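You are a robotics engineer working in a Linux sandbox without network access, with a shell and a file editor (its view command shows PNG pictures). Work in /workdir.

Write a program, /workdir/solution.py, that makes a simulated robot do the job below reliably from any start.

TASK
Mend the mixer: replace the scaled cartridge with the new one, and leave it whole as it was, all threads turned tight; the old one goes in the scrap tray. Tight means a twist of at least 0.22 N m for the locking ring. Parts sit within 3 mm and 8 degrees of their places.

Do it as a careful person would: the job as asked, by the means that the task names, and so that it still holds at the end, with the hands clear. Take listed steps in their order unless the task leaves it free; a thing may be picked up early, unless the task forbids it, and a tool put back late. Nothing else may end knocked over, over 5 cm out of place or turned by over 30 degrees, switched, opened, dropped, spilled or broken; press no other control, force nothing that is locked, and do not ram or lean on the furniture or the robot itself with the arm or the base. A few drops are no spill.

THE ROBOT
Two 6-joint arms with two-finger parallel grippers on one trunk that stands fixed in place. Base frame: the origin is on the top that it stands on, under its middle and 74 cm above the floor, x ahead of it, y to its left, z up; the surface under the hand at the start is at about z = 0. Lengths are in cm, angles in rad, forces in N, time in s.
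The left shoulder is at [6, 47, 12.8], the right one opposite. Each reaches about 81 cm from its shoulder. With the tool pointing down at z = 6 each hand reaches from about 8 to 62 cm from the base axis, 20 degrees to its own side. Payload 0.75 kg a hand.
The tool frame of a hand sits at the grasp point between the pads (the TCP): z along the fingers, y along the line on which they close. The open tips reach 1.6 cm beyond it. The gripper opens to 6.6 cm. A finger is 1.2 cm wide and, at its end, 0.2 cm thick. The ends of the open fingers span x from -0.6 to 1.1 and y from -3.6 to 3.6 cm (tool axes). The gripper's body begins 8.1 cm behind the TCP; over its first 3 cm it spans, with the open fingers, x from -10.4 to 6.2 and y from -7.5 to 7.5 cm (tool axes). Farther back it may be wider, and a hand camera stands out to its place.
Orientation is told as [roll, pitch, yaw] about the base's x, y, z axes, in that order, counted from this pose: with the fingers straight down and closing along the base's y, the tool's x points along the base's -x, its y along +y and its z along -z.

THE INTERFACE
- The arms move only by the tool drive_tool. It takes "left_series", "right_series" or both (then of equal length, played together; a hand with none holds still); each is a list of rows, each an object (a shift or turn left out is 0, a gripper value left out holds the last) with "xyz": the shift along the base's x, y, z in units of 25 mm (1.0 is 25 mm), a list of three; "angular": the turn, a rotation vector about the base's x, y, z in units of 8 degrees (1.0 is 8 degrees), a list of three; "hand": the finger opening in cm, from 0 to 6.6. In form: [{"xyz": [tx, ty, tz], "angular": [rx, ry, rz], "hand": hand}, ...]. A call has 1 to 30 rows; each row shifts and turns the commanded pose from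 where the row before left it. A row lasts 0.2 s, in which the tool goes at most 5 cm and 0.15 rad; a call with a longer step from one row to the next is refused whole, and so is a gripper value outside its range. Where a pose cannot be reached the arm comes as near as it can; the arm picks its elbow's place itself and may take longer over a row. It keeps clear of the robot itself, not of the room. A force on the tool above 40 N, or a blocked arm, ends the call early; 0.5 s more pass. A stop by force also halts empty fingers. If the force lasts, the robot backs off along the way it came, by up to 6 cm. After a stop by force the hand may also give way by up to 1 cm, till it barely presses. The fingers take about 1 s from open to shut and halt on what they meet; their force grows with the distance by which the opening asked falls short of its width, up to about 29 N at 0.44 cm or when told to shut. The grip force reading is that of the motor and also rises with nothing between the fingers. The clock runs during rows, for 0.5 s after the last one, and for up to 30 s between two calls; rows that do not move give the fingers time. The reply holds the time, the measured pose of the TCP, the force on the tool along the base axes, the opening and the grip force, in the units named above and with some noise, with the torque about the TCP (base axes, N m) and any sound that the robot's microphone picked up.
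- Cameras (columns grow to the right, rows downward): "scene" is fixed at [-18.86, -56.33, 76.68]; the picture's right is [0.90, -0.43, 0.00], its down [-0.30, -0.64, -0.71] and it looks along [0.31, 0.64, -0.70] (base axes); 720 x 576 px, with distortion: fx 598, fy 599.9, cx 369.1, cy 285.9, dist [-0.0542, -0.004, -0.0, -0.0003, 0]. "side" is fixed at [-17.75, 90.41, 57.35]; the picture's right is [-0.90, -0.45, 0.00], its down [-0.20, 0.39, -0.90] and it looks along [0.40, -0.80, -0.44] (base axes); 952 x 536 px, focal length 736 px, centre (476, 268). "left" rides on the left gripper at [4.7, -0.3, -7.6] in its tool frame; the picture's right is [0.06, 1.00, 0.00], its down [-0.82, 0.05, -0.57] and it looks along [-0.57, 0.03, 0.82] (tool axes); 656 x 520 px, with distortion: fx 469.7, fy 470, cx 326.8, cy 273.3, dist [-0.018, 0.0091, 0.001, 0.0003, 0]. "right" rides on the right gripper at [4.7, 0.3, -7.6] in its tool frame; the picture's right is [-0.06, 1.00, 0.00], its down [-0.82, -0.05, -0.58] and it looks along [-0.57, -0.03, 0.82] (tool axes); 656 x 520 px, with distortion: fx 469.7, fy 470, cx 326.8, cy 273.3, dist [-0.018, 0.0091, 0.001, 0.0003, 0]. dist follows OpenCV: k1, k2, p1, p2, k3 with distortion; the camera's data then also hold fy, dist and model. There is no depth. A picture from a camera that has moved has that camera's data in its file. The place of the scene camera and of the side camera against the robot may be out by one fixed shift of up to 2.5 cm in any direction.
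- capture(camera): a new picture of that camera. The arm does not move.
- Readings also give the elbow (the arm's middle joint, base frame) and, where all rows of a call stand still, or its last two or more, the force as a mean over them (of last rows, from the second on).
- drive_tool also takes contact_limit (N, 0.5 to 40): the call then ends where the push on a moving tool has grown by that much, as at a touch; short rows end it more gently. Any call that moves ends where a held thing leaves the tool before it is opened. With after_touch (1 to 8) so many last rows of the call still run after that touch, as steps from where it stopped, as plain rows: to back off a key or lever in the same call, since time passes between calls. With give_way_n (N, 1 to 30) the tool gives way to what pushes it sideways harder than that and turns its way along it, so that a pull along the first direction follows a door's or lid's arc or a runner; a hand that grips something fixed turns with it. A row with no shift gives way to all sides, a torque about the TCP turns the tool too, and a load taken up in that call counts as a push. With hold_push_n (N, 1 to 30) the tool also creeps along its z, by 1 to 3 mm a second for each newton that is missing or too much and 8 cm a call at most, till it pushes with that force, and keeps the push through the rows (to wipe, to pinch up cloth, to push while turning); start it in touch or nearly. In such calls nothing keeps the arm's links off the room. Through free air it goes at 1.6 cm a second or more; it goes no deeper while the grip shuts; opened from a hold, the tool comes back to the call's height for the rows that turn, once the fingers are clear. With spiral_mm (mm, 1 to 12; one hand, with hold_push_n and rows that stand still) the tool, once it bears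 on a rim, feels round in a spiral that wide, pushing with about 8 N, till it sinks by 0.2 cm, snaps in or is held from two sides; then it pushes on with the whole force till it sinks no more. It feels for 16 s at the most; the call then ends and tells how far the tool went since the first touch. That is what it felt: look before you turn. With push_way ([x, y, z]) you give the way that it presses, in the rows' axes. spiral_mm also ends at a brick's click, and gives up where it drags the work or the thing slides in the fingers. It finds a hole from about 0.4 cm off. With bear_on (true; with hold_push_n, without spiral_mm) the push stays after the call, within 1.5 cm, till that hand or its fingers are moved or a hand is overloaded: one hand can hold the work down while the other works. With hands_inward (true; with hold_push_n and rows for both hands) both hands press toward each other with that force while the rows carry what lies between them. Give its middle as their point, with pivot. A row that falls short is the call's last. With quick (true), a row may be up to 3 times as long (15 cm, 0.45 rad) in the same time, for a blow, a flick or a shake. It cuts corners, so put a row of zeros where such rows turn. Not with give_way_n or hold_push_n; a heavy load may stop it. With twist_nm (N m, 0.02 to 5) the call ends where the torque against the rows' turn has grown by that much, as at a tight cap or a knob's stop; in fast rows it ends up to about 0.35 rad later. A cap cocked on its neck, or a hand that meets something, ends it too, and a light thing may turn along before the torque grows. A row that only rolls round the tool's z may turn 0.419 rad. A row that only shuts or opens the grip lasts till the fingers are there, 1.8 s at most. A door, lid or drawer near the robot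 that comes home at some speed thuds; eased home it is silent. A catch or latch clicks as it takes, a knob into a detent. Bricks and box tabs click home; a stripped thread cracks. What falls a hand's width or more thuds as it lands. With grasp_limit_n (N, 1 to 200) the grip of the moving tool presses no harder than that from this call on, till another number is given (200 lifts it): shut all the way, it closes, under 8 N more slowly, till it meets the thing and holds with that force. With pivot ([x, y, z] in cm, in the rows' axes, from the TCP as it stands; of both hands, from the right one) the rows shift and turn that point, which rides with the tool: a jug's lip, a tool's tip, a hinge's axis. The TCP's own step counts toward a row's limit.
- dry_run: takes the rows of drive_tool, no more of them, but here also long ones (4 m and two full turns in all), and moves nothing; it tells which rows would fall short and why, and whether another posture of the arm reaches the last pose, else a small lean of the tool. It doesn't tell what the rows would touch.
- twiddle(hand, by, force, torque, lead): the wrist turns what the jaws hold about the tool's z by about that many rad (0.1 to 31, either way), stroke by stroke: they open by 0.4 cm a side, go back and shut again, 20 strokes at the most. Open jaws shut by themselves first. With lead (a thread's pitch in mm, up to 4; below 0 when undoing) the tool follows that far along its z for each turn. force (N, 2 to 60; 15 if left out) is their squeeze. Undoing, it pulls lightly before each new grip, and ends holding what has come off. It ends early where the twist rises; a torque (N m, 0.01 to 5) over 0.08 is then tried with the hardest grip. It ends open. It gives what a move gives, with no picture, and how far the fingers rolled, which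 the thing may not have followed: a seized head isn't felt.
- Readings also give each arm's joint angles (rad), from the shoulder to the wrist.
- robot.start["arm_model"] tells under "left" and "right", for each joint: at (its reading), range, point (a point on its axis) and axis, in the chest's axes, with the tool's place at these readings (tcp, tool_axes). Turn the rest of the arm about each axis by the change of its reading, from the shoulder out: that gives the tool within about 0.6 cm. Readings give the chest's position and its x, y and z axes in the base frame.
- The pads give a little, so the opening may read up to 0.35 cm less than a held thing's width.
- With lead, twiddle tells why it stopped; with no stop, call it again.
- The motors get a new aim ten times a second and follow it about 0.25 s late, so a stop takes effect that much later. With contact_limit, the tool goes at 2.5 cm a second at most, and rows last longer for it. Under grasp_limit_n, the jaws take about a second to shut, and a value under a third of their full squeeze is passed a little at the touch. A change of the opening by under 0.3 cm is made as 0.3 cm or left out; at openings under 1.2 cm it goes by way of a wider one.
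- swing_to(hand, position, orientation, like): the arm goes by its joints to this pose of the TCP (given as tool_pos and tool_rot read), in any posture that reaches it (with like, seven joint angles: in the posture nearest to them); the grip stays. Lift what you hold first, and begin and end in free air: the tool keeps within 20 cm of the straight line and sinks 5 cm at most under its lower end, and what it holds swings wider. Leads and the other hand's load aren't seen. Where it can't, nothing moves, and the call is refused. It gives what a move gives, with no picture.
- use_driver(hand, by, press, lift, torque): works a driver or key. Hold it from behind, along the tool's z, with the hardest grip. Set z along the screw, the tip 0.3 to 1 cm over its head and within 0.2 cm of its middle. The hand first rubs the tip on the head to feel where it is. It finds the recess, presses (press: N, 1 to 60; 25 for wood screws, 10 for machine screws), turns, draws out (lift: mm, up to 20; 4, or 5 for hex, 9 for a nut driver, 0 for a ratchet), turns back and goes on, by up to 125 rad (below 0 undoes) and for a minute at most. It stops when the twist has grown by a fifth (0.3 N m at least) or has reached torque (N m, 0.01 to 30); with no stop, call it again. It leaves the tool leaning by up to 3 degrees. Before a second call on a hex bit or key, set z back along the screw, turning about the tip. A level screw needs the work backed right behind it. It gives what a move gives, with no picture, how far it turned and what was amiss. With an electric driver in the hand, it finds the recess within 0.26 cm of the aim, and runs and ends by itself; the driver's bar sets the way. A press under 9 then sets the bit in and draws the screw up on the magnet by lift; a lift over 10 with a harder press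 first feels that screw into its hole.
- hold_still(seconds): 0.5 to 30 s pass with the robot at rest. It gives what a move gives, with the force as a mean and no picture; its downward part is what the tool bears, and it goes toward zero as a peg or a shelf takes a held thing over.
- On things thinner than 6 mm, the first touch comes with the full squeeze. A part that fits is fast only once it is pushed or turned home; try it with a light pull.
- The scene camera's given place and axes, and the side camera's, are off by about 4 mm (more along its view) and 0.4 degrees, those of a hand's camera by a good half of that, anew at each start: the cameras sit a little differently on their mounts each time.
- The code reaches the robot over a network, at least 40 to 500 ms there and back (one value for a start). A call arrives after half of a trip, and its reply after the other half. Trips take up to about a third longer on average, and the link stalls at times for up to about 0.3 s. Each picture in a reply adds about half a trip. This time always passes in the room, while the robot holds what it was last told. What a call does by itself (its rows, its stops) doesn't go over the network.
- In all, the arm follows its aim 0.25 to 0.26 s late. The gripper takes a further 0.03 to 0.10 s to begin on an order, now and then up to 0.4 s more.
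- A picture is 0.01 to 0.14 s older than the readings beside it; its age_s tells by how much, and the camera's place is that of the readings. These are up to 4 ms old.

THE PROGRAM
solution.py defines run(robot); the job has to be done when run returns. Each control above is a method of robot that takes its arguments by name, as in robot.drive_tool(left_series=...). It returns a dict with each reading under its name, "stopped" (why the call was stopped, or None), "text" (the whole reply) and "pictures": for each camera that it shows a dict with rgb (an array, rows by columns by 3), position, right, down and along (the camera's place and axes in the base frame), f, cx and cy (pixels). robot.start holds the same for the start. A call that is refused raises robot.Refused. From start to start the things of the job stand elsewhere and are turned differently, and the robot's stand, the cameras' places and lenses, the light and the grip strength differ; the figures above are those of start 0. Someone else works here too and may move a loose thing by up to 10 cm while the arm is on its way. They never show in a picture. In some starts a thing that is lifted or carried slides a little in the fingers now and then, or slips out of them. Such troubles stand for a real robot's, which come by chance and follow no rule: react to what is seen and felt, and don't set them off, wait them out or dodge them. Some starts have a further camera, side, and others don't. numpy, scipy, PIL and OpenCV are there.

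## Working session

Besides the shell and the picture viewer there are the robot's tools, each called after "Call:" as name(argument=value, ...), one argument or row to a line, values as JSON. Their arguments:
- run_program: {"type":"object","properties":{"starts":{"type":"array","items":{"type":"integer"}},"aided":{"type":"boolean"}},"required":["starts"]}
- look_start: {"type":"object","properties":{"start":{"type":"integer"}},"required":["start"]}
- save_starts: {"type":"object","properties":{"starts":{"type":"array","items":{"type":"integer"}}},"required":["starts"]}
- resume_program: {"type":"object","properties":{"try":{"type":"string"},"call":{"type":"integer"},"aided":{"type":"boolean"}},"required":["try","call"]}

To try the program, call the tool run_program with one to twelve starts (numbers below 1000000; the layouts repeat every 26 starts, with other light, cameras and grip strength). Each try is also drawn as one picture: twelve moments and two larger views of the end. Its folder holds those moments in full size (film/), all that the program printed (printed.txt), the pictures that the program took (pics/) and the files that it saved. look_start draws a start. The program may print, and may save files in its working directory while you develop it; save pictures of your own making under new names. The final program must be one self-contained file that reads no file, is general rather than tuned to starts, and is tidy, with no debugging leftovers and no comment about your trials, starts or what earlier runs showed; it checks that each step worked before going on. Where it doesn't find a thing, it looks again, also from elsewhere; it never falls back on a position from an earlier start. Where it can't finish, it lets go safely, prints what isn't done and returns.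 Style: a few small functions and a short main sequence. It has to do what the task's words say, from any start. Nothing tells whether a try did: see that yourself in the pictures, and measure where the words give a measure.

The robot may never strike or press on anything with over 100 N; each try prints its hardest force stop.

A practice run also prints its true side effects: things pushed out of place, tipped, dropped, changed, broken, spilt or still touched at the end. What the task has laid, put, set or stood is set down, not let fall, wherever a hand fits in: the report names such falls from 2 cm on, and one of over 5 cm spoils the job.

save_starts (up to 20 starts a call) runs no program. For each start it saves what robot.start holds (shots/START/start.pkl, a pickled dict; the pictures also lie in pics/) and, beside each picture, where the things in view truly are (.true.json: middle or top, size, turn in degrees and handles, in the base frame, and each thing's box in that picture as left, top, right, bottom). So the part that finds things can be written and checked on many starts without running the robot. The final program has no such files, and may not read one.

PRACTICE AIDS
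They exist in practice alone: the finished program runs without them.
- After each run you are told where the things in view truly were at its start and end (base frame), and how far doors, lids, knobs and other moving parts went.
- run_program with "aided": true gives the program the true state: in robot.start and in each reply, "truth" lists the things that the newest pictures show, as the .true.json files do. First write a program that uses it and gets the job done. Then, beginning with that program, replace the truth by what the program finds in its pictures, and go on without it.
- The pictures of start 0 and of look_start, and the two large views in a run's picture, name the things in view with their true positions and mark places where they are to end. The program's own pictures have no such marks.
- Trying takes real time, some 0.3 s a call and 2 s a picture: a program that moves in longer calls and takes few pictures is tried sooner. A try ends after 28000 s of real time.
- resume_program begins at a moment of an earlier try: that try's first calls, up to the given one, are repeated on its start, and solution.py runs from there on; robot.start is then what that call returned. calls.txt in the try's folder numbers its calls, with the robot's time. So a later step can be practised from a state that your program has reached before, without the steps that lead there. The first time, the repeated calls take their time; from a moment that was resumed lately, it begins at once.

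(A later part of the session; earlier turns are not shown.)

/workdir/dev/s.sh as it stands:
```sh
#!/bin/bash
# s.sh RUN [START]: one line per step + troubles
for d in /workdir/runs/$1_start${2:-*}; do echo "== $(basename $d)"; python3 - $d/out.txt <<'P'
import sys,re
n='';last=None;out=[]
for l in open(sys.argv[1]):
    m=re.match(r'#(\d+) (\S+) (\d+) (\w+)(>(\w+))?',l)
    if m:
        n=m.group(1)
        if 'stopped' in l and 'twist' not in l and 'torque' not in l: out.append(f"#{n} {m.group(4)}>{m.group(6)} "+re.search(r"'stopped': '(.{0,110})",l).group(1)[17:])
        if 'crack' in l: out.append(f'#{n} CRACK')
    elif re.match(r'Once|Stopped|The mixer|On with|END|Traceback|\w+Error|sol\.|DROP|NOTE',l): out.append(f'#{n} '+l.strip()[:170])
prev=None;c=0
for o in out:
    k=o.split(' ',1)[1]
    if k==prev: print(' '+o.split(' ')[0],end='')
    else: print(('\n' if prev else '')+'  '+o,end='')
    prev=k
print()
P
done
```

Call:
run_program(
  starts=[105,107,114,115,130,132,134,136,138,140,143,146],
  aided=true,
)

```text
start 105: the program ran to its end; ended at 1202 s after 766 calls; force stops 0; side effects: none; picture: runs/042_start105/film.png
truly, at the start (base frame, cm): new cartridge middle [9.3, -5.0, 3.3], turned 5.0 degrees; mixer shroud middle [16.0, 12.0, 13.0], turned -90.0 degrees; mixer handle middle [13.0, 12.0, 16.5], turned -90.0 degrees; scrap top [19.0, -13.9, 0.4], turned -108.0 degrees; mixer leaflet middle [40.0, 49.9, 13.3], turned -79.0 degrees; notebook middle [47.0, -36.0, 0.7], turned -82.0 degrees
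truly, at the end (base frame, cm): new cartridge middle [15.9, 12.0, 13.5], turned -92.0 degrees; mixer shroud middle [16.0, 12.0, 13.0], turned -89.0 degrees; mixer handle middle [13.0, 12.0, 16.5], turned -90.0 degrees; scaled cartridge middle [19.4, -14.0, 3.7], turned -22.0 degrees; scrap top [19.0, -13.9, 0.4], turned -108.0 degrees; scrap tray middle [19.0, -13.9, 1.4], turned -108.0 degrees; mixer leaflet middle [40.0, 49.9, 13.3], turned -79.0 degrees; notebook middle [47.0, -36.0, 0.7], turned -82.0 degrees

start 107: the program ran to its end; ended at 1380 s after 576 calls; force stops 0; side effects: mx old was dropped, not set down; picture: runs/042_start107/film.png
truly, at the start (base frame, cm): new cartridge middle [21.6, 2.6, 3.3], turned -23.0 degrees; mixer shroud middle [16.0, 12.0, 13.0], turned -90.0 degrees; mixer handle middle [13.0, 12.0, 16.5], turned -90.0 degrees; scrap top [20.0, -23.0, 0.4], turned -94.0 degrees; mixer leaflet middle [33.6, 51.7, 13.3], turned -73.0 degrees; notebook middle [47.0, -36.0, 0.7], turned -82.0 degrees; scrap tray middle [20.0, -23.0, 1.4], turned -94.0 degrees
truly, at the end (base frame, cm): new cartridge middle [21.6, 2.6, 3.3], turned -23.0 degrees; heat limiter middle [18.9, 27.2, 0.5], turned -96.0 degrees; locking ring middle [36.9, 16.5, 1.4], turned 45.0 degrees; mixer shroud middle [29.6, 10.7, 2.2], turned -89.0 degrees; mixer handle middle [27.4, 21.6, 1.2], turned -134.0 degrees; scaled cartridge middle [5.9, -0.6, 1.2], turned -153.0 degrees; scrap top [20.0, -23.0, 0.4], turned -94.0 degrees; scrap tray middle [20.0, -23.0, 1.4], turned -94.0 degrees; mixer leaflet middle [33.6, 51.7, 13.3], turned -73.0 degrees; notebook middle [47.0, -36.0, 0.7], turned -82.0 degrees; marker pen middle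 [49.0, -21.0, 0.9], turned -15.0 degrees

start 114: the program ran to its end; ended at 1346 s after 733 calls; force stops 0; side effects: none; picture: runs/042_start114/film.png
truly, at the start (base frame, cm): new cartridge middle [8.8, -7.7, 3.3], turned -23.0 degrees; mixer shroud middle [16.0, 7.0, 13.0], turned -90.0 degrees; mixer handle middle [13.0, 7.0, 16.5], turned -90.0 degrees; scrap top [20.0, -28.0, 0.4], turned -94.0 degrees; scrap tray middle [20.0, -28.0, 1.4], turned -94.0 degrees; mixer leaflet middle [32.4, 43.0, 13.3], turned -108.0 degrees; marker pen middle [49.0, -26.0, 0.9], turned -15.0 degrees
truly, at the end (base frame, cm): new cartridge middle [15.8, 7.0, 13.5], turned -91.0 degrees; mixer shroud middle [16.0, 7.0, 13.0], turned 45.0 degrees; mixer handle middle [13.0, 7.0, 16.5], turned -90.0 degrees; scaled cartridge middle [20.2, -28.2, 3.7], turned -38.0 degrees; scrap top [20.0, -28.0, 0.4], turned -94.0 degrees; scrap tray middle [20.0, -28.0, 1.4], turned -94.0 degrees; mixer leaflet middle [32.5, 43.1, 13.3], turned -108.0 degrees; notebook middle [47.0, -41.0, 0.7], turned -82.0 degrees; marker pen middle [49.0, -26.0, 0.9], turned -15.0 degrees

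start 115: the program ran to its end; ended at 6499 s after 2737 calls; force stops 0; side effects: none; picture: runs/042_start115/film.png
truly, at the start (base frame, cm): new cartridge middle [8.6, -4.1, 3.3], turned -19.0 degrees; mixer shroud middle [16.0, 12.0, 13.0], turned -90.0 degrees; mixer handle middle [13.0, 12.0, 16.5], turned -90.0 degrees; scrap top [14.3, -13.7, 0.4], turned 3.0 degrees; mixer leaflet middle [36.8, 30.1, 13.3], turned -82.0 degrees; notebook middle [47.0, -36.0, 0.7], turned -82.0 degrees
truly, at the end (base frame, cm): new cartridge middle [7.0, -1.6, 1.2], turned -44.0 degrees; heat limiter middle [1.2, 16.7, 0.5], turned -135.0 degrees; locking ring middle [27.7, -1.6, 1.4], turned 45.0 degrees; mixer shroud middle [20.5, 0.0, 2.2], turned -180.0 degrees; mixer handle middle [17.7, 27.2, 1.2], turned -91.0 degrees; scaled cartridge middle [14.5, -14.1, 3.7], turned -13.0 degrees; scrap top [14.3, -13.7, 0.4], turned 3.0 degrees; mixer leaflet middle [36.8, 30.1, 13.3], turned -82.0 degrees; scrap tray middle [14.3, -13.7, 1.4], turned 3.0 degrees; notebook middle [47.0, -36.0, 0.7], turned -82.0 degrees

start 130: the program ran to its end; ended at 1034 s after 692 calls; force stops 0; side effects: none; picture: runs/042_start130/film.png
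truly, at the start (base frame, cm): new cartridge middle [23.8, -2.8, 3.3], turned -170.0 degrees; mixer shroud middle [16.0, 7.0, 13.0], turned -90.0 degrees; mixer handle middle [13.0, 7.0, 16.5], turned -90.0 degrees; scrap top [11.6, -23.1, 0.4], turned 97.0 degrees; mixer leaflet middle [46.0, 37.6, 13.3], turned -85.0 degrees; notebook middle [47.0, -41.0, 0.7], turned -82.0 degrees; marker pen middle [49.0, -26.0, 0.9], turned -15.0 degrees; scrap tray middle [11.6, -23.1, 1.4], turned 97.0 degrees
truly, at the end (base frame, cm): new cartridge middle [15.8, 7.0, 13.5], turned -94.0 degrees; mixer shroud middle [16.0, 7.0, 13.0], turned -91.0 degrees; mixer handle middle [13.0, 7.0, 16.5], turned -90.0 degrees; scaled cartridge middle [11.8, -23.3, 3.7], turned -14.0 degrees; scrap top [11.6, -23.1, 0.4], turned 97.0 degrees; scrap tray middle [11.6, -23.1, 1.4], turned 97.0 degrees; mixer leaflet middle [46.0, 37.6, 13.3], turned -85.0 degrees; marker pen middle [49.0, -26.0, 0.9], turned -15.0 degrees; notebook middle [47.0, -41.0, 0.7], turned -82.0 degrees

start 132: the program ran to its end; ended at 1288 s after 645 calls; force stops 0; side effects: none; picture: runs/042_start132/film.png
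truly, at the start (base frame, cm): new cartridge middle [3.5, -13.3, 3.3], turned -155.0 degrees; mixer shroud middle [16.0, 12.0, 13.0], turned -90.0 degrees; mixer handle middle [13.0, 12.0, 16.5], turned -90.0 degrees; scrap top [20.0, -23.0, 0.4], turned -94.0 degrees; mixer leaflet middle [36.4, 51.8, 13.3], turned -85.0 degrees; notebook middle [47.0, -36.0, 0.7], turned -82.0 degrees; scrap tray middle [20.0, -23.0, 1.4], turned -94.0 degrees
truly, at the end (base frame, cm): new cartridge middle [15.8, 12.0, 13.5], turned -91.0 degrees; mixer shroud middle [16.0, 12.0, 13.0], turned -90.0 degrees; mixer handle middle [13.0, 12.0, 16.5], turned -90.0 degrees; scaled cartridge middle [20.5, -22.1, 1.7], turned -28.0 degrees; scrap top [20.0, -23.0, 0.4], turned -94.0 degrees; scrap tray middle [20.0, -23.0, 1.4], turned -94.0 degrees; mixer leaflet middle [36.4, 51.8, 13.3], turned -85.0 degrees; notebook middle [47.0, -36.0, 0.7], turned -82.0 degrees

start 134: the program ran to its end; ended at 1570 s after 824 calls; force stops 1, the hardest at 41 N; side effects: none; picture: runs/042_start134/film.png
truly, at the start (base frame, cm): new cartridge middle [21.3, -1.1, 3.3], turned -79.0 degrees; mixer shroud middle [16.0, 12.0, 13.0], turned -90.0 degrees; mixer handle middle [13.0, 12.0, 16.5], turned -90.0 degrees; scrap top [20.0, -23.0, 0.4], turned -94.0 degrees; mixer leaflet middle [48.2, 40.4, 13.3], turned -94.0 degrees; notebook middle [47.0, -36.0, 0.7], turned -82.0 degrees; scrap tray middle [20.0, -23.0, 1.4], turned -94.0 degrees
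truly, at the end (base frame, cm): new cartridge middle [15.8, 12.0, 13.5], turned -89.0 degrees; mixer shroud middle [16.0, 12.0, 13.0], turned -92.0 degrees; mixer handle middle [13.0, 12.0, 16.5], turned -90.0 degrees; scaled cartridge middle [20.3, -22.8, 3.7], turned -37.0 degrees; scrap top [20.0, -23.0, 0.4], turned -94.0 degrees; scrap tray middle [20.0, -23.0, 1.4], turned -94.0 degrees; mixer leaflet middle [48.2, 40.4, 13.3], turned -94.0 degrees; notebook middle [47.0, -36.0, 0.7], turned -82.0 degrees

start 136: the program ran to its end; ended at 1433 s after 815 calls; force stops 0; side effects: none; picture: runs/042_start136/film.png
truly, at the start (base frame, cm): new cartridge middle [3.0, -19.9, 3.3], turned 148.0 degrees; mixer shroud middle [16.0, 12.0, 13.0], turned -90.0 degrees; mixer handle middle [13.0, 12.0, 16.5], turned -90.0 degrees; scrap top [20.2, -6.6, 0.4], turned -85.0 degrees; mixer leaflet middle [41.3, 49.0, 13.3], turned -83.0 degrees; notebook middle [47.0, -36.0, 0.7], turned -82.0 degrees
truly, at the end (base frame, cm): new cartridge middle [15.8, 12.0, 13.5], turned -85.0 degrees; mixer shroud middle [16.0, 12.0, 13.0], turned -63.0 degrees; mixer handle middle [13.0, 12.0, 16.5], turned -90.0 degrees; scaled cartridge middle [20.6, -5.4, 1.5], turned 162.0 degrees; scrap top [20.2, -6.6, 0.4], turned -85.0 degrees; scrap tray middle [20.2, -6.6, 1.4], turned -85.0 degrees; mixer leaflet middle [41.3, 49.0, 13.3], turned -83.0 degrees; notebook middle [47.0, -36.0, 0.7], turned -82.0 degrees

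start 138: the program ran to its end; ended at 1240 s after 729 calls; force stops 0; side effects: none; picture: runs/042_start138/film.png
truly, at the start (base frame, cm): new cartridge middle [13.8, -8.0, 3.3], turned -165.0 degrees; mixer shroud middle [16.0, 12.0, 13.0], turned -90.0 degrees; mixer handle middle [13.0, 12.0, 16.5], turned -90.0 degrees; scrap top [20.0, -23.0, 0.4], turned -94.0 degrees; mixer leaflet middle [43.4, 40.3, 13.3], turned -79.0 degrees; notebook middle [47.0, -36.0, 0.7], turned -82.0 degrees; scrap tray middle [20.0, -23.0, 1.4], turned -94.0 degrees
truly, at the end (base frame, cm): new cartridge middle [15.8, 12.0, 13.5], turned -92.0 degrees; mixer shroud middle [16.0, 12.0, 13.0], turned -90.0 degrees; mixer handle middle [13.0, 12.0, 16.5], turned -90.0 degrees; scaled cartridge middle [20.0, -22.9, 3.7], turned -24.0 degrees; scrap top [20.0, -23.0, 0.4], turned -94.0 degrees; scrap tray middle [20.0, -23.0, 1.4], turned -94.0 degrees; mixer leaflet middle [43.4, 40.3, 13.3], turned -79.0 degrees; notebook middle [47.0, -36.0, 0.7], turned -82.0 degrees

start 140: the program ran to its end; ended at 1099 s after 670 calls; force stops 0; side effects: none; picture: runs/042_start140/film.png
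truly, at the start (base frame, cm): new cartridge middle [8.8, -7.7, 3.3], turned -23.0 degrees; mixer shroud middle [16.0, 7.0, 13.0], turned -90.0 degrees; mixer handle middle [13.0, 7.0, 16.5], turned -90.0 degrees; scrap top [20.0, -28.0, 0.4], turned -94.0 degrees; scrap tray middle [20.0, -28.0, 1.4], turned -94.0 degrees; mixer leaflet middle [32.4, 43.0, 13.3], turned -108.0 degrees; marker pen middle [49.0, -26.0, 0.9], turned -15.0 degrees
truly, at the end (base frame, cm): new cartridge middle [15.8, 7.0, 13.5], turned -90.0 degrees; mixer shroud middle [16.0, 7.0, 13.0], turned 20.0 degrees; mixer handle middle [13.0, 7.0, 16.5], turned -90.0 degrees; scaled cartridge middle [20.3, -28.0, 3.7], turned -36.0 degrees; scrap top [20.0, -28.0, 0.4], turned -94.0 degrees; scrap tray middle [20.0, -28.0, 1.4], turned -94.0 degrees; mixer leaflet middle [32.4, 43.0, 13.3], turned -108.0 degrees; notebook middle [47.0, -41.0, 0.7], turned -82.0 degrees; marker pen middle [49.0, -26.0, 0.9], turned -15.0 degrees

start 143: the program ran to its end; ended at 1193 s after 747 calls; force stops 0; side effects: none; picture: runs/042_start143/film.png
truly, at the start (base frame, cm): new cartridge middle [1.8, 14.9, 3.3], turned -48.0 degrees; mixer shroud middle [16.0, 12.0, 13.0], turned -90.0 degrees; mixer handle middle [13.0, 12.0, 16.5], turned -90.0 degrees; scrap top [15.3, -13.2, 0.4], turned -127.0 degrees; mixer leaflet middle [39.9, 37.9, 13.3], turned -110.0 degrees; notebook middle [47.0, -36.0, 0.7], turned -82.0 degrees
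truly, at the end (base frame, cm): new cartridge middle [15.8, 12.0, 13.5], turned -92.0 degrees; mixer shroud middle [16.0, 12.0, 13.0], turned -90.0 degrees; mixer handle middle [13.0, 12.0, 16.5], turned -90.0 degrees; scaled cartridge middle [15.2, -13.3, 3.7], turned -14.0 degrees; scrap top [15.3, -13.2, 0.4], turned -127.0 degrees; mixer leaflet middle [39.9, 37.9, 13.3], turned -110.0 degrees; scrap tray middle [15.3, -13.2, 1.4], turned -127.0 degrees; notebook middle [47.0, -36.0, 0.7], turned -82.0 degrees

start 146: the program ran to its end; ended at 1223 s after 743 calls; force stops 1, the hardest at 47 N; side effects: none; picture: runs/042_start146/film.png
truly, at the start (base frame, cm): new cartridge middle [22.4, 1.9, 3.3], turned 105.0 degrees; mixer shroud middle [16.0, 12.0, 13.0], turned -90.0 degrees; mixer handle middle [13.0, 12.0, 16.5], turned -90.0 degrees; scrap top [14.2, -12.1, 0.4], turned -65.0 degrees; mixer leaflet middle [37.0, 32.3, 13.3], turned -95.0 degrees; notebook middle [47.0, -36.0, 0.7], turned -82.0 degrees
truly, at the end (base frame, cm): new cartridge middle [15.9, 12.0, 13.5], turned -88.0 degrees; mixer shroud middle [16.0, 12.0, 13.0], turned -89.0 degrees; mixer handle middle [13.0, 12.0, 16.5], turned -89.0 degrees; scaled cartridge middle [14.4, -12.3, 3.7], turned -6.0 degrees; scrap top [14.2, -12.1, 0.4], turned -65.0 degrees; mixer leaflet middle [37.0, 32.3, 13.3], turned -95.0 degrees; scrap tray middle [14.2, -12.1, 1.4], turned -65.0 degrees; notebook middle [47.0, -36.0, 0.7], turned -82.0 degrees; marker pen middle [49.0, -21.0, 0.9], turned -15.0 degrees
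```

```bash
cd /workdir; dev/s.sh 042 | cut -c1-190 | grep -v "END real\|practice drop\|NOTE plan"
```

```text
== 042_start105
  #362 DROP ('new', 'put_on+descend', 2) row 0 of 1
  #363 Once more, as the new cartridge has slipped out of the fingers.
  #428 Once more, as the locking ring is no longer there.
  #595 DROP ('limiter', 'put_on+travel', 1) row 6 of 12
  #596 Once more, as the heat limiter has slipped out of the fingers.
  #761 The mixer is mended.
== 042_start107
  #137 DROP ('limiter', 'take+lift', 3) row 0 of 1
  #138 Once more, as the heat limiter has slipped out of the fingers.
  #301 DROP ('scaled', 'set_down+travel', 1) row 8 of 10
  #302 Once more, as the scaled cartridge has slipped out of the fingers.
  #472 Once more, as the fingers missed the scaled cartridge.
  #571 Stopped, as the scaled cartridge is nowhere to be seen. Not done: scrap the scaled cartridge, refit the new cartridge, refit the locking ring, refit the heat limiter, ref
== 042_start114
  #106 DROP ('shroud', 'set_down+travel', 1) row 3 of 14
  #107 Once more, as the shroud has slipped out of the fingers.
  #493 DROP ('limiter', 'put_on+travel', 1) row 4 of 12
  #494 Once more, as the heat limiter has slipped out of the fingers.
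  #654 Once more, as the handle is no longer there.
  #728 The mixer is mended.
== 042_start115
  #352 DROP ('new', 'put_on+travel', 1) row 7 of 15
  #353 Once more, as the new cartridge has slipped out of the fingers.
  #408 Once more, as the fingers missed the new cartridge. #536 #666 #799 #932 #1061 #1189 #1318 #1447 #1576 #1703 #1831 #1959 #2085 #2216 #2350 #2479 #2606 #2734
  #2734 Stopped, as the new cartridge does not get to its place. Not done: refit the new cartridge, refit the locking ring, refit the heat limiter, refit the shroud, refit the ha
== 042_start130
  #228 DROP ('locking', 'set_down+travel', 1) row 21 of 30
  #229 Once more, as the locking ring has slipped out of the fingers.
  #476 Once more, as the heat limiter is no longer there.
  #514 DROP ('limiter', 'put_on+descend', 2) row 0 of 1
  #515 Once more, as the heat limiter has slipped out of the fingers.
  #687 The mixer is mended.
== 042_start132
  #139 DROP ('limiter', 'set_down+travel', 1) row 6 of 13
  #140 Once more, as the heat limiter has slipped out of the fingers.
  #270 DROP ('scaled', 'set_down+travel', 1) row 9 of 14
  #271 Once more, as the scaled cartridge has slipped out of the fingers.
  #640 The mixer is mended.
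== 042_start134
  #105 DROP ('shroud', 'set_down+travel', 1) row 3 of 11
  #106 Once more, as the shroud has slipped out of the fingers.
  #624 DROP ('handle', 'put_on+descend', 2) row 0 of 1
  #625 Once more, as the handle has slipped out of the fingers.
  #720 refit>take (left hand): the force on the tool passed its limit at 41 N (the readings are from after the 
  #819 The mixer is mended.
== 042_start136
  #265 DROP ('scaled', 'set_down+travel', 1) row 9 of 10
  #266 Once more, as the scaled cartridge has slipped out of the fingers.
  #519 DROP ('new', 'put_on+descend', 1) row 1 of 2
  #520 Once more, as the new cartridge has slid down in the fingers.
  #810 The mixer is mended.
== 042_start138
  #228 DROP ('locking', 'set_down+travel', 1) row 3 of 13
  #229 Once more, as the locking ring has slipped out of the fingers.
  #597 DROP ('shroud', 'put_on+travel', 1) row 6 of 11
  #598 Once more, as the shroud has slipped out of the fingers.
  #724 The mixer is mended.
== 042_start140
  #102 DROP ('shroud', 'set_down+travel', 1) row 5 of 14
  #103 Once more, as the shroud has slipped out of the fingers.
  #476 DROP ('limiter', 'put_on+travel', 1) row 4 of 12
  #477 Once more, as the heat limiter has slipped out of the fingers.
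  #665 The mixer is mended.
== 042_start143
  #66 DROP ('handle', 'take+lift', 3) row 0 of 1
  #67 Once more, as the handle has slipped out of the fingers.
  #301 DROP ('scaled', 'set_down+travel', 1) row 1 of 14
  #302 Once more, as the scaled cartridge has slipped out of the fingers.
  #554 Once more, as the heat limiter is no longer there.
  #742 The mixer is mended.
== 042_start146
  #137 DROP ('limiter', 'take+lift', 2) row 0 of 1
  #138 Once more, as the heat limiter has slid down in the fingers.
  #139 set_aside>set_down (left hand): the force on the tool passed its limit at 47 N (the readings are from after the 
  #139 Once more, as the left arm was held up on its way.
  #140 set_aside>set_down (left hand): the held thing left the tool; the commanded pose is now the measured one'} 
  #140 Once more, as the heat limiter has slipped out of the fingers.
  #378 DROP ('new', 'put_on+travel', 1) row 16 of 30
  #379 Once more, as the new cartridge has slipped out of the fingers.
  #738 The mixer is mended.
```

```bash
cd /workdir && ls && wc -l src/*.py && cat solution.py
```

```text
dev
out
pics
runs
shots
solution.py
solution_v5.py
src
src_v1
src_v2
src_v3
src_v4
src_v5
start0
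  165 src/a_geometry.py
   63 src/b_parts.py
  223 src/c_arm.py
  279 src/d_vision.py
  165 src/e_bench.py
  219 src/f_handling.py
  218 src/g_mixer.py
 1332 total
import sys; sys.path.insert(0,'/workdir/dev')
import inject
def run(robot): inject.go(robot,2,11)
```

```bash
cd /workdir && cat src/f_handling.py
```

```text
# ---------------------------------------------------------------- finding, taking and setting down

PAD = 0.8  # from the TCP to where the pads bear on a part


def stations(bench, arm, at, turns, offsets):
    """Tool poses with room for the hand: turned so far from the arm's bearing, so far short of a place and so high."""
    poses = [upright(at * [1, 1, 0], bearing(at - arm.shoulder) + turn) @ tool_pose((-back, 0, z))
             for (back, z), turn in product(offsets, turns)]
    for T in poses:
        T[2, 3] = min(max(T[2, 3], 21 * (norm(T[:2, 3]) < 13)), arm.ceiling(T[:3, 3]) - 0.5)
    return [T for T, room in zip(poses, bench.room(poses, gripper(OPEN), arm.load))
            if room > 0.3 and T[2, 3] > 8 and apply(inv(arm.base), T[:3, 3])[0] > -3 and arm.reaches(T)]


def look_from(bench, arm, T):
    bench.call(arm).travel(T, None if arm.load else OPEN)
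    return arm.look()


def look_at(bench, arm, at, turns, offsets=((2, 15), (6, 15), (6, 22), (12, 25))):
    """A view from the first of these stations that shows a place best; None if the hand gets to none."""
    poses, around = stations(bench, arm, at, turns, offsets), at + np.vstack([circle(2.3, z, 8) for z in (-1.5, 1.5)])
    return look_from(bench, arm, max(poses, key=lambda T: arm.preview(T).shows(around).sum())) if poses else None


def look_closely(bench, part, at):
    """The best find of a part about a place; from a second side if the first fails."""
    finds = [(part.pose, 0, None)]
    for turns in ((0, 0.8, -0.8), (1.6, -1.6, 2.4, -2.4)):
        view = look_at(bench, bench.arm_for(at, bench.owner(part)), at, turns)
        finds += [(*locate(bench, view, part, at, 3), view)] if view else []
        if score_of(finds[-1]) > SEEN:
            break
    return max(finds, key=score_of)


def look_round(bench, part, centre):
    """Places where views from all round a centre seem to show a part."""
    arm = bench.arm_for(centre, bench.arm)
    views = [look_from(bench, arm, T) for T in stations(bench, arm, centre, np.linspace(-2.6, 2.6, 6), [(0, 25)])]
    places = [UP * OLD.mouth] if norm(centre[:2]) < 9 else []
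    for T, share in [locate(bench, view, part, centre * [1, 1, 0], 25) for view in views]:
        place = apply(T, part.shape.middle)
        places += [place] if share > 0.5 and all(norm(place - other) > 1.5 for other in places) else []
    return places


def search(bench, part):
    """Finds a part at its last place or, if it has gone, ever farther round that, and calls the arm that saw it."""
    def merit(find):
        misses = sum(norm(apply(find[0], part.shape.middle) - miss) < 2.5 for miss in part.misses)
        return score_of(find) - 0.15 * misses * (score_of(find) < 0.87)

    last = part.middle
    best, enough = look_closely(bench, part, last), 0.9 if part.fallen else SEEN
    for centre in [last, *last + circle(20, 0, 6)]:
        if merit(best) < enough:
            finds = [look_closely(bench, part, place) for place in look_round(bench, part, centre)]
            best, enough = max([best, *finds], key=merit), SEEN + 0.09
    if score_of(best) < SEEN:
        raise Failure(f"the {part.name} is nowhere to be seen")
    (part.pose, _, view), part.fallen = best, False
    bench.call(view.arm)


def find_tray(bench):
    """Looks for the tray at its last place, then round that, till its whole width shows."""
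    for offset, turn in product([ORIGIN, *circle(15, 0, 6)], (0, 1.6, -1.6, 2.7)):
        at = bench.tray_middle + offset
        view = look_at(bench, bench.arm_for(at, bench.left), at, [turn], [(6, 25), (2, 25)])
        if view and tray_depth(view).max() > 2.5:
            bench.tray = tray_depth(view)
            if bench.tray.max() > 4.8:
                return
    raise Failure("the scrap tray is nowhere to be seen")


def find_lug(bench):
    """Looks down on the new cartridge from one side after another, till its lug shows."""
    turns = wrapped(yaw_of(NEW.pose) + np.arange(4) * QUARTER - bearing(NEW.middle - bench.arm.shoulder))
    for turn in sorted(turns, key=abs):
        view = look_at(bench, bench.arm, NEW.middle, turn + np.array([0, 0.3, -0.3]), [(1, 14.5), (4, 14.5), (4, 22)])
        found, share = locate(bench, view, NEW, NEW.middle, 2) if view else (None, 0)
        lug = lug_pose(view, found) if share > SEEN else None
        if lug is not None:
            NEW.pose = lug
            return
    raise Trouble("the new cartridge's lug does not show")


def grasp_pose(part, turn, lean=0.0):
    """The tool's pose round a part, turned against it and leaning, with the tips clear of what it rests on."""
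    heading = bearing(part.pose[:3, 2 * part.lying])
    T = tool_pose(apply(part.pose, UP * (part.grip - PAD)), heading + turn, lean) @ pose(-PAD * UP)
    floor = (part.pose - part.shape.resting(part.pose))[2, 3]
    return raised(T, max(0, floor + 1.85 - T[2, 3]))


def rest_of(part, held):
    """By how many quarter turns a held part is off upright when it is set down, and the tool's lean for that."""
    angle = np.arctan2(-held[0, 2], -held[2, 2])
    step = 2 if part is HANDLE and held[2, 0] > -0.66 else 1  # the handle only rolls over on the tip of its lever
    ways = [(abs(quarters), quarters * QUARTER - angle) for quarters in range(-2, 3, step)]
    return min(ways, key=lambda way: (max(abs(way[1]), 0.95), way[0]))


def grasp_cost(bench, part, T, turn, lean):
    """Least for a grasp from which the part can be fitted, more the farther that leaves it from standing upright."""
    held = inv(T) @ part.pose
    quarters, last_lean = rest_of(part, held)
    on_lever = part is HANDLE and abs(held[1, 0]) > 0.75
    if abs(held[1, 2]) > 0.22 or on_lever or abs(last_lean) > 1 or not bench.arm.reaches(T):
        return np.inf
    fits = held[2, 2] < -0.98 and bench.left.reaches(tool_pose(UP * (part.seat + part.grip), turn))
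    return 1.3 * (not fits) + (part is not OLD) * quarters + 0.3 * abs(lean) + 0.3 * abs(last_lean) + 0.1 * abs(turn)


def best_grasp(bench, part):
    """The turn and lean of the best grasp that has room; chance has a say once one has failed."""
    grasps = np.radians(list(product(range(-180, 180, 15), [0] if part.mounted else [0, 25, -25, 45, -45])))
    poses = [grasp_pose(part, *grasp) for grasp in grasps]
    merit = np.random.default_rng(len(part.misses)).uniform(0, 0.5, len(grasps)) * (len(part.misses) - 1)
    if not part.mounted:
        merit += np.minimum(bench.room(poses, gripper(part.width + 2), part), 1.2)
        merit[bench.room(poses, np.vstack([HAND, HAND - 4 * UP]), part) < 0] = -np.inf
    merit -= [grasp_cost(bench, part, T, *grasp) for T, grasp in zip(poses, grasps)]
    if merit.max() == -np.inf:
        raise Trouble(f"the {bench.arm.side} hand does not get at the {part.name}")
    return grasps[merit.argmax()]


def close_on(arm, part):
    """Grips the part; goes a little higher if the fingers have caught what is under it, lower if nothing."""
    for _ in range(3):
        arm.relieve()
        arm.grip(0)
        if abs(arm.opening - part.width) < 0.35:
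            arm.load, arm.held, part.misses = part, inv(arm.tool) @ part.pose, ()
            return
        goal = raised(arm.tool, 0.25 * np.sign(arm.opening - part.width))
        arm.grip(part.width + 2)
        arm.move(raised(goal, 1.5))
        arm.descend(goal, 0.5)
    raise Trouble(f"the fingers missed the {part.name}")


def let_go(arm):
    arm.relieve()
    part, arm.load = arm.load, None
    part.pose = arm.tool @ arm.held
    arm.grip(part.width + 2)
    arm.move(arm.tool @ pose(-4 * UP))


def reach_for(bench, part):
    """Brings the fingers round a part, following it by sight, and grips it."""
    arm = bench.arm
    part.misses += (part.middle,)
    if part is NEW and part.standing and not part.mounted and arm is bench.left:
        find_lug(bench)
    grasp = best_grasp(bench, part)
    arm.travel(grasp_pose(part, *grasp) @ pose(-4 * UP), part.width + 2)
    for back in (1.5, 0):
        view = arm.look()
        found, share = refine(view, part.shape, part.pose, shift=0.3, rise=0.1, tilt=0.005)
        if share > SEEN - 0.2:
            part.pose = found
        elif part.mounted or view.shows(part.middle[None]).all():
            raise Trouble(f"the {part.name} is no longer there")
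        goal = grasp_pose(part, *grasp) @ pose(-back * UP)
        if not arm.descend(goal, 0.7) and (arm.tool - goal)[2, 3] > 0.9:
            arm.move(raised(arm.tool, 4))
            raise Trouble(f"the hand met something on its way to the {part.name}")
    arm.settle(goal)
    close_on(arm, part)


def way_down(arm):
    """Tool poses that bring the load to rest over the origin, as nearly upright as may be."""
    quarters, lean = rest_of(arm.load, arm.held)
    if arm.load is HANDLE and quarters == 1:  # the lever's tip stays on the table, and the hub rolls over
        way, slopes = np.sign(lean), np.linspace(1.3, 0.25, 6)
        arc = zip(8 * np.cos(slopes) - 2 * slopes - 7.2, 8 * np.sin(slopes) + 0.3, slopes - 0.25)
        return [tool_pose((way * x, 0, z), 0, way * tilt) for x, z, tilt in arc]
    return [raised(arm.load.shape.resting(tool_pose(ORIGIN, 0, lean) @ arm.held) @ inv(arm.held), 1)]


def set_down(arm, path):
    """Follows these tool poses, lowers the load till it is borne, and lets go."""
    arm.travel(raised(path[0], 4))
    arm.descend(path[0], 1.5)
    for T in path[1:]:
        arm.move(T)
    arm.lower(7)
    if not -3.5 < (arm.tool - path[-1])[2, 3] < 1.5:
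        raise Trouble(f"the {arm.load.name} did not come to stand")
    let_go(arm)


def set_aside(bench):
    """Stands whatever the hand holds on a free spot."""
    arm, part = bench.arm, bench.arm.load
    if part:
        path = way_down(arm)
        rest = replace(part, pose=path[-1] @ arm.held)
        next_grasp = tool_pose(path[-1][:3, 3]) if rest.standing or len(path) > 1 else grasp_pose(rest, 0, QUARTER / 2)
        set_down(arm, bench.free_spot(part, rest.pose, [*path, next_grasp]) @ path)


def bin_it(bench):
    """Sets the held cartridge down in the middle of the tray, if that is still there."""
    arm, middle = bench.arm, bench.tray_middle
    view = look_at(bench, arm, middle + 1.5 * UP, (0, 0.8, -0.8, 1.6, -1.6), [(1, 17)])
    if not view or arm.held[2, 2] < -0.9 and tray_depth(view)[cell_of(middle)] < 2:  # a leaning load would hide it
        raise Trouble("the scrap tray is no longer there")
    spots = [upright(middle + 0.4 * UP, yaw_of(arm.tool) + turn) @ way_down(arm)[0] for turn in (0, QUARTER, -QUARTER)]
    set_down(arm, [max(spots, key=arm.reaches)])
    OLD.placed = True
```

```bash
cd /workdir && cat src/g_mixer.py
```

```text
# ---------------------------------------------------------------- work on the mixer

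def roll(arm, angle, **options):
    """Rolls the wrist to this angle, following the thread."""
    lead = PITCH * (angle - arm.q[5]) / (2 * np.pi) if arm.load is RING else 0
    aim = arm.aim + arm.joints_for(raised(arm.tool, lead)) - arm.q
    arm.drive(np.r_[aim[:5], angle], **options)


def regrip(arm, angle):
    """Lets go of the ring, rolls the wrist to this angle and grips the ring again."""
    RING.pose, arm.load = pose(UP * (arm.tool @ arm.held)[2, 3]), None
    arm.grip(5.4)
    roll(arm, angle)
    arm.settle(grasp_pose(RING, yaw_of(arm.tool)))
    close_on(arm, RING)


def unscrew(arm):
    """Turns the ring back, stroke by stroke, till it follows a light pull."""
    for _ in range(9):
        regrip(arm, -ROLL_RANGE)
        roll(arm, ROLL_RANGE)
        z, aim = arm.tool[2, 3], arm.aim
        for _ in range(5):
            arm.push(UP * 0.3)
            if arm.tool[2, 3] > z + 0.5:
                return
            if arm.force[2] < -12:
                break
        arm.drive(aim)
    let_go(arm)
    raise Trouble("the locking ring does not come off its thread")


def tighten(arm, running):
    """Turns on by a degree at a time, and unwinds the wrist; returns the most twist that read over the running one."""
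    peak = 0
    for _ in range(10):
        if peak < TIGHT + 0.13 and arm.opening > RING.width - 0.12:  # less tells that the pads are rolling off
            arm.drive(arm.aim - [0, 0, 0, 0, 0, 0.02])
            peak = max(peak, arm.twist - running)
    arm.drive(np.r_[arm.aim[:5], arm.q[5]])
    return peak


def screw_down(arm):
    """Turns the ring down, stroke by stroke; tells whether it got tight, with a margin for the reading's noise."""
    twists = [0.15]  # their median is the wrist's own friction, which reads while the ring runs freely
    for _ in range(14):
        regrip(arm, ROLL_RANGE)
        arm.push(-0.15 * UP)
        for angle in np.linspace(ROLL_RANGE - 0.3, 0.1 - ROLL_RANGE, 4):
            roll(arm, angle, twist_nm=0.13)
            if arm.stopped or arm.twist > np.median(twists) + 0.12:
                break
            twists.append(arm.twist)
        else:
            continue
        peak = tighten(arm, np.median(twists))
        if peak > TIGHT + 0.05:
            print(f"The locking ring is tightened with {peak:.2f} N m.")
            return True
    return False


def lift(arm, height):
    """Draws the held part straight up."""
    start = arm.tool
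    for rise in np.arange(0.6, height + 1):
        arm.move(raised(start, rise))
        if arm.force[2] < -25:
            arm.move(start)
            let_go(arm)
            raise Trouble("what the hand holds does not come off")


def clear_of_mixer(part):
    """The height of a part's foot at which it is free of the mixer."""
    return 1 + (part.mouth if part.shape is CARTRIDGE else OLD.seat + 6.6)


def take(bench, part):
    """Takes a part from the mixer or from the table."""
    arm, part.placed = bench.arm, False
    reach_for(bench, part)
    if part.mounted:
        if part is RING:
            unscrew(arm)
        lift(arm, clear_of_mixer(part) - part.pose[2, 3])
    else:
        arm.move(arm.tool @ pose(-4 * UP))


def check_hold(arm):
    """Measures where the part now is in the fingers; one that has tipped there has to be taken anew."""
    part = arm.load
    found, share = refine(arm.look(), part.shape, arm.tool @ arm.held, rise=0.3, tilt=0.03)
    if share < SEEN - 0.2 or found[2, 2] < np.cos(0.12):
        raise Trouble(f"the {part.name} is askew in the fingers")
    level = arm.tool @ arm.held
    level = turned(level, wrapped(yaw_of(found) - yaw_of(level)))
    arm.held = inv(arm.tool) @ pose(apply(found, part.shape.middle) - apply(level, part.shape.middle)) @ level


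def goes_home(arm, goal):
    """Lowers the held part; a keyed one that hangs is turned to and fro, a clipped one is pressed till it snaps."""
    part, straight = arm.load, arm.aim[5]
    arm.lower(9)
    for angle in straight + np.radians([-4, 4, -8, 8]):
        if len(part.shape.boxes) and (arm.tool - goal)[2, 3] > 0.25 and "snap" not in arm.sounds:
            roll(arm, angle)
            arm.lower(9)
    if (arm.tool - goal)[2, 3] > {NEW: 0.25, RING: 0.9}.get(part, 0.5):
        return False
    if part in (HANDLE, SHROUD):
        if "snap" not in arm.sounds:
            roll(arm, straight)
            arm.lower(28)
        return "snap" in arm.sounds
    return True


def put_on(arm, part):
    """Lines the held part up over its seat and lowers it; where it catches, lifts it and tries a hair to one side."""
    seat = pose(UP * part.seat)
    arm.travel(raised(seat @ inv(arm.held), clear_of_mixer(part) + 0.3 - part.seat))
    for count in range(6):
        check_hold(arm)
        aside = 0.07 * np.sqrt(count) * np.array([np.cos(2.4 * count), np.sin(2.4 * count), 0])
        goal = pose(aside) @ seat @ inv(arm.held)
        mouth = raised(goal, part.mouth - part.seat + 0.3)
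        if arm.descend(mouth, 0.6):
            arm.settle(mouth)
            if goes_home(arm, goal):
                arm.relieve()
                part.placed = screw_down(arm) if part is RING else True
                let_go(arm)
                return
        lift(arm, max(1, (mouth - arm.tool)[2, 3] + 1))
    raise Trouble(f"the {part.name} does not go home")


# ---------------------------------------------------------------- the job

def remove(bench, part):
    """Tells whether the part is seen to be off the mixer; if not, takes it."""
    search(bench, part)
    if not part.mounted:
        return True
    take(bench, part)
    return False


def scrap(bench, part):
    """Tells whether the part is seen in the tray; if not, brings it there, or within reach of the arm that can."""
    find_tray(bench)
    search(bench, part)
    if part.placed and bench.tray[cell_of(part.middle)] > 1 and part.middle[2] < 4.5:
        return True
    take(bench, part)
    if bench.arm is bench.owner(part):
        bin_it(bench)
    return False


def refit(bench, part):
    """Tells whether the part is seen on its seat; if not, takes it, and fits it if it is upright in the left hand."""
    search(bench, part)
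    if part.placed and norm(part.pose[:3, 3] - UP * part.seat) < 0.35:
        return True
    take(bench, part)
    if bench.arm is bench.left and bench.arm.held[2, 2] < -0.99:
        put_on(bench.arm, part)
    return False


def insist(step, bench, part):
    """Repeats a step, each time with empty hands and from what is then seen, till it finds its part in place."""
    for _ in range(20):
        try:
            set_aside(bench)
            for other in PARTS:
                if other.fallen:
                    search(bench, other)
            if step(bench, part):
                return
        except Trouble as trouble:
            print(f"Once more, as {trouble}.")
    raise Failure(f"the {part.name} does not get to its place")


def withdraw(bench):
    """Sets down what is still held, and takes the hand clear."""
    for _ in range(4):
        try:
            set_aside(bench)
            park(bench.arm)
            return
        except (Trouble, bench.arm.robot.Refused) as trouble:
            print(f"On withdrawing, {trouble}.")


def run(robot):
    steps = [(remove, HANDLE), (remove, SHROUD), (remove, LIMITER), (remove, RING), (scrap, OLD),
             (refit, NEW), (refit, RING), (refit, LIMITER), (refit, SHROUD), (refit, HANDLE)]
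    bench = Bench(robot)
    try:
        survey(bench)
        while steps:
            step, part = steps[0]
            insist(step, bench, part)
            del steps[0]
        print("The mixer is mended.")
    except (Failure, Trouble, robot.Refused) as failure:
        undone = ", ".join(f"{step.__name__} the {part.name}" for step, part in steps)
        print(f"Stopped, as {failure}. Not done: {undone}.")
    withdraw(bench)
```

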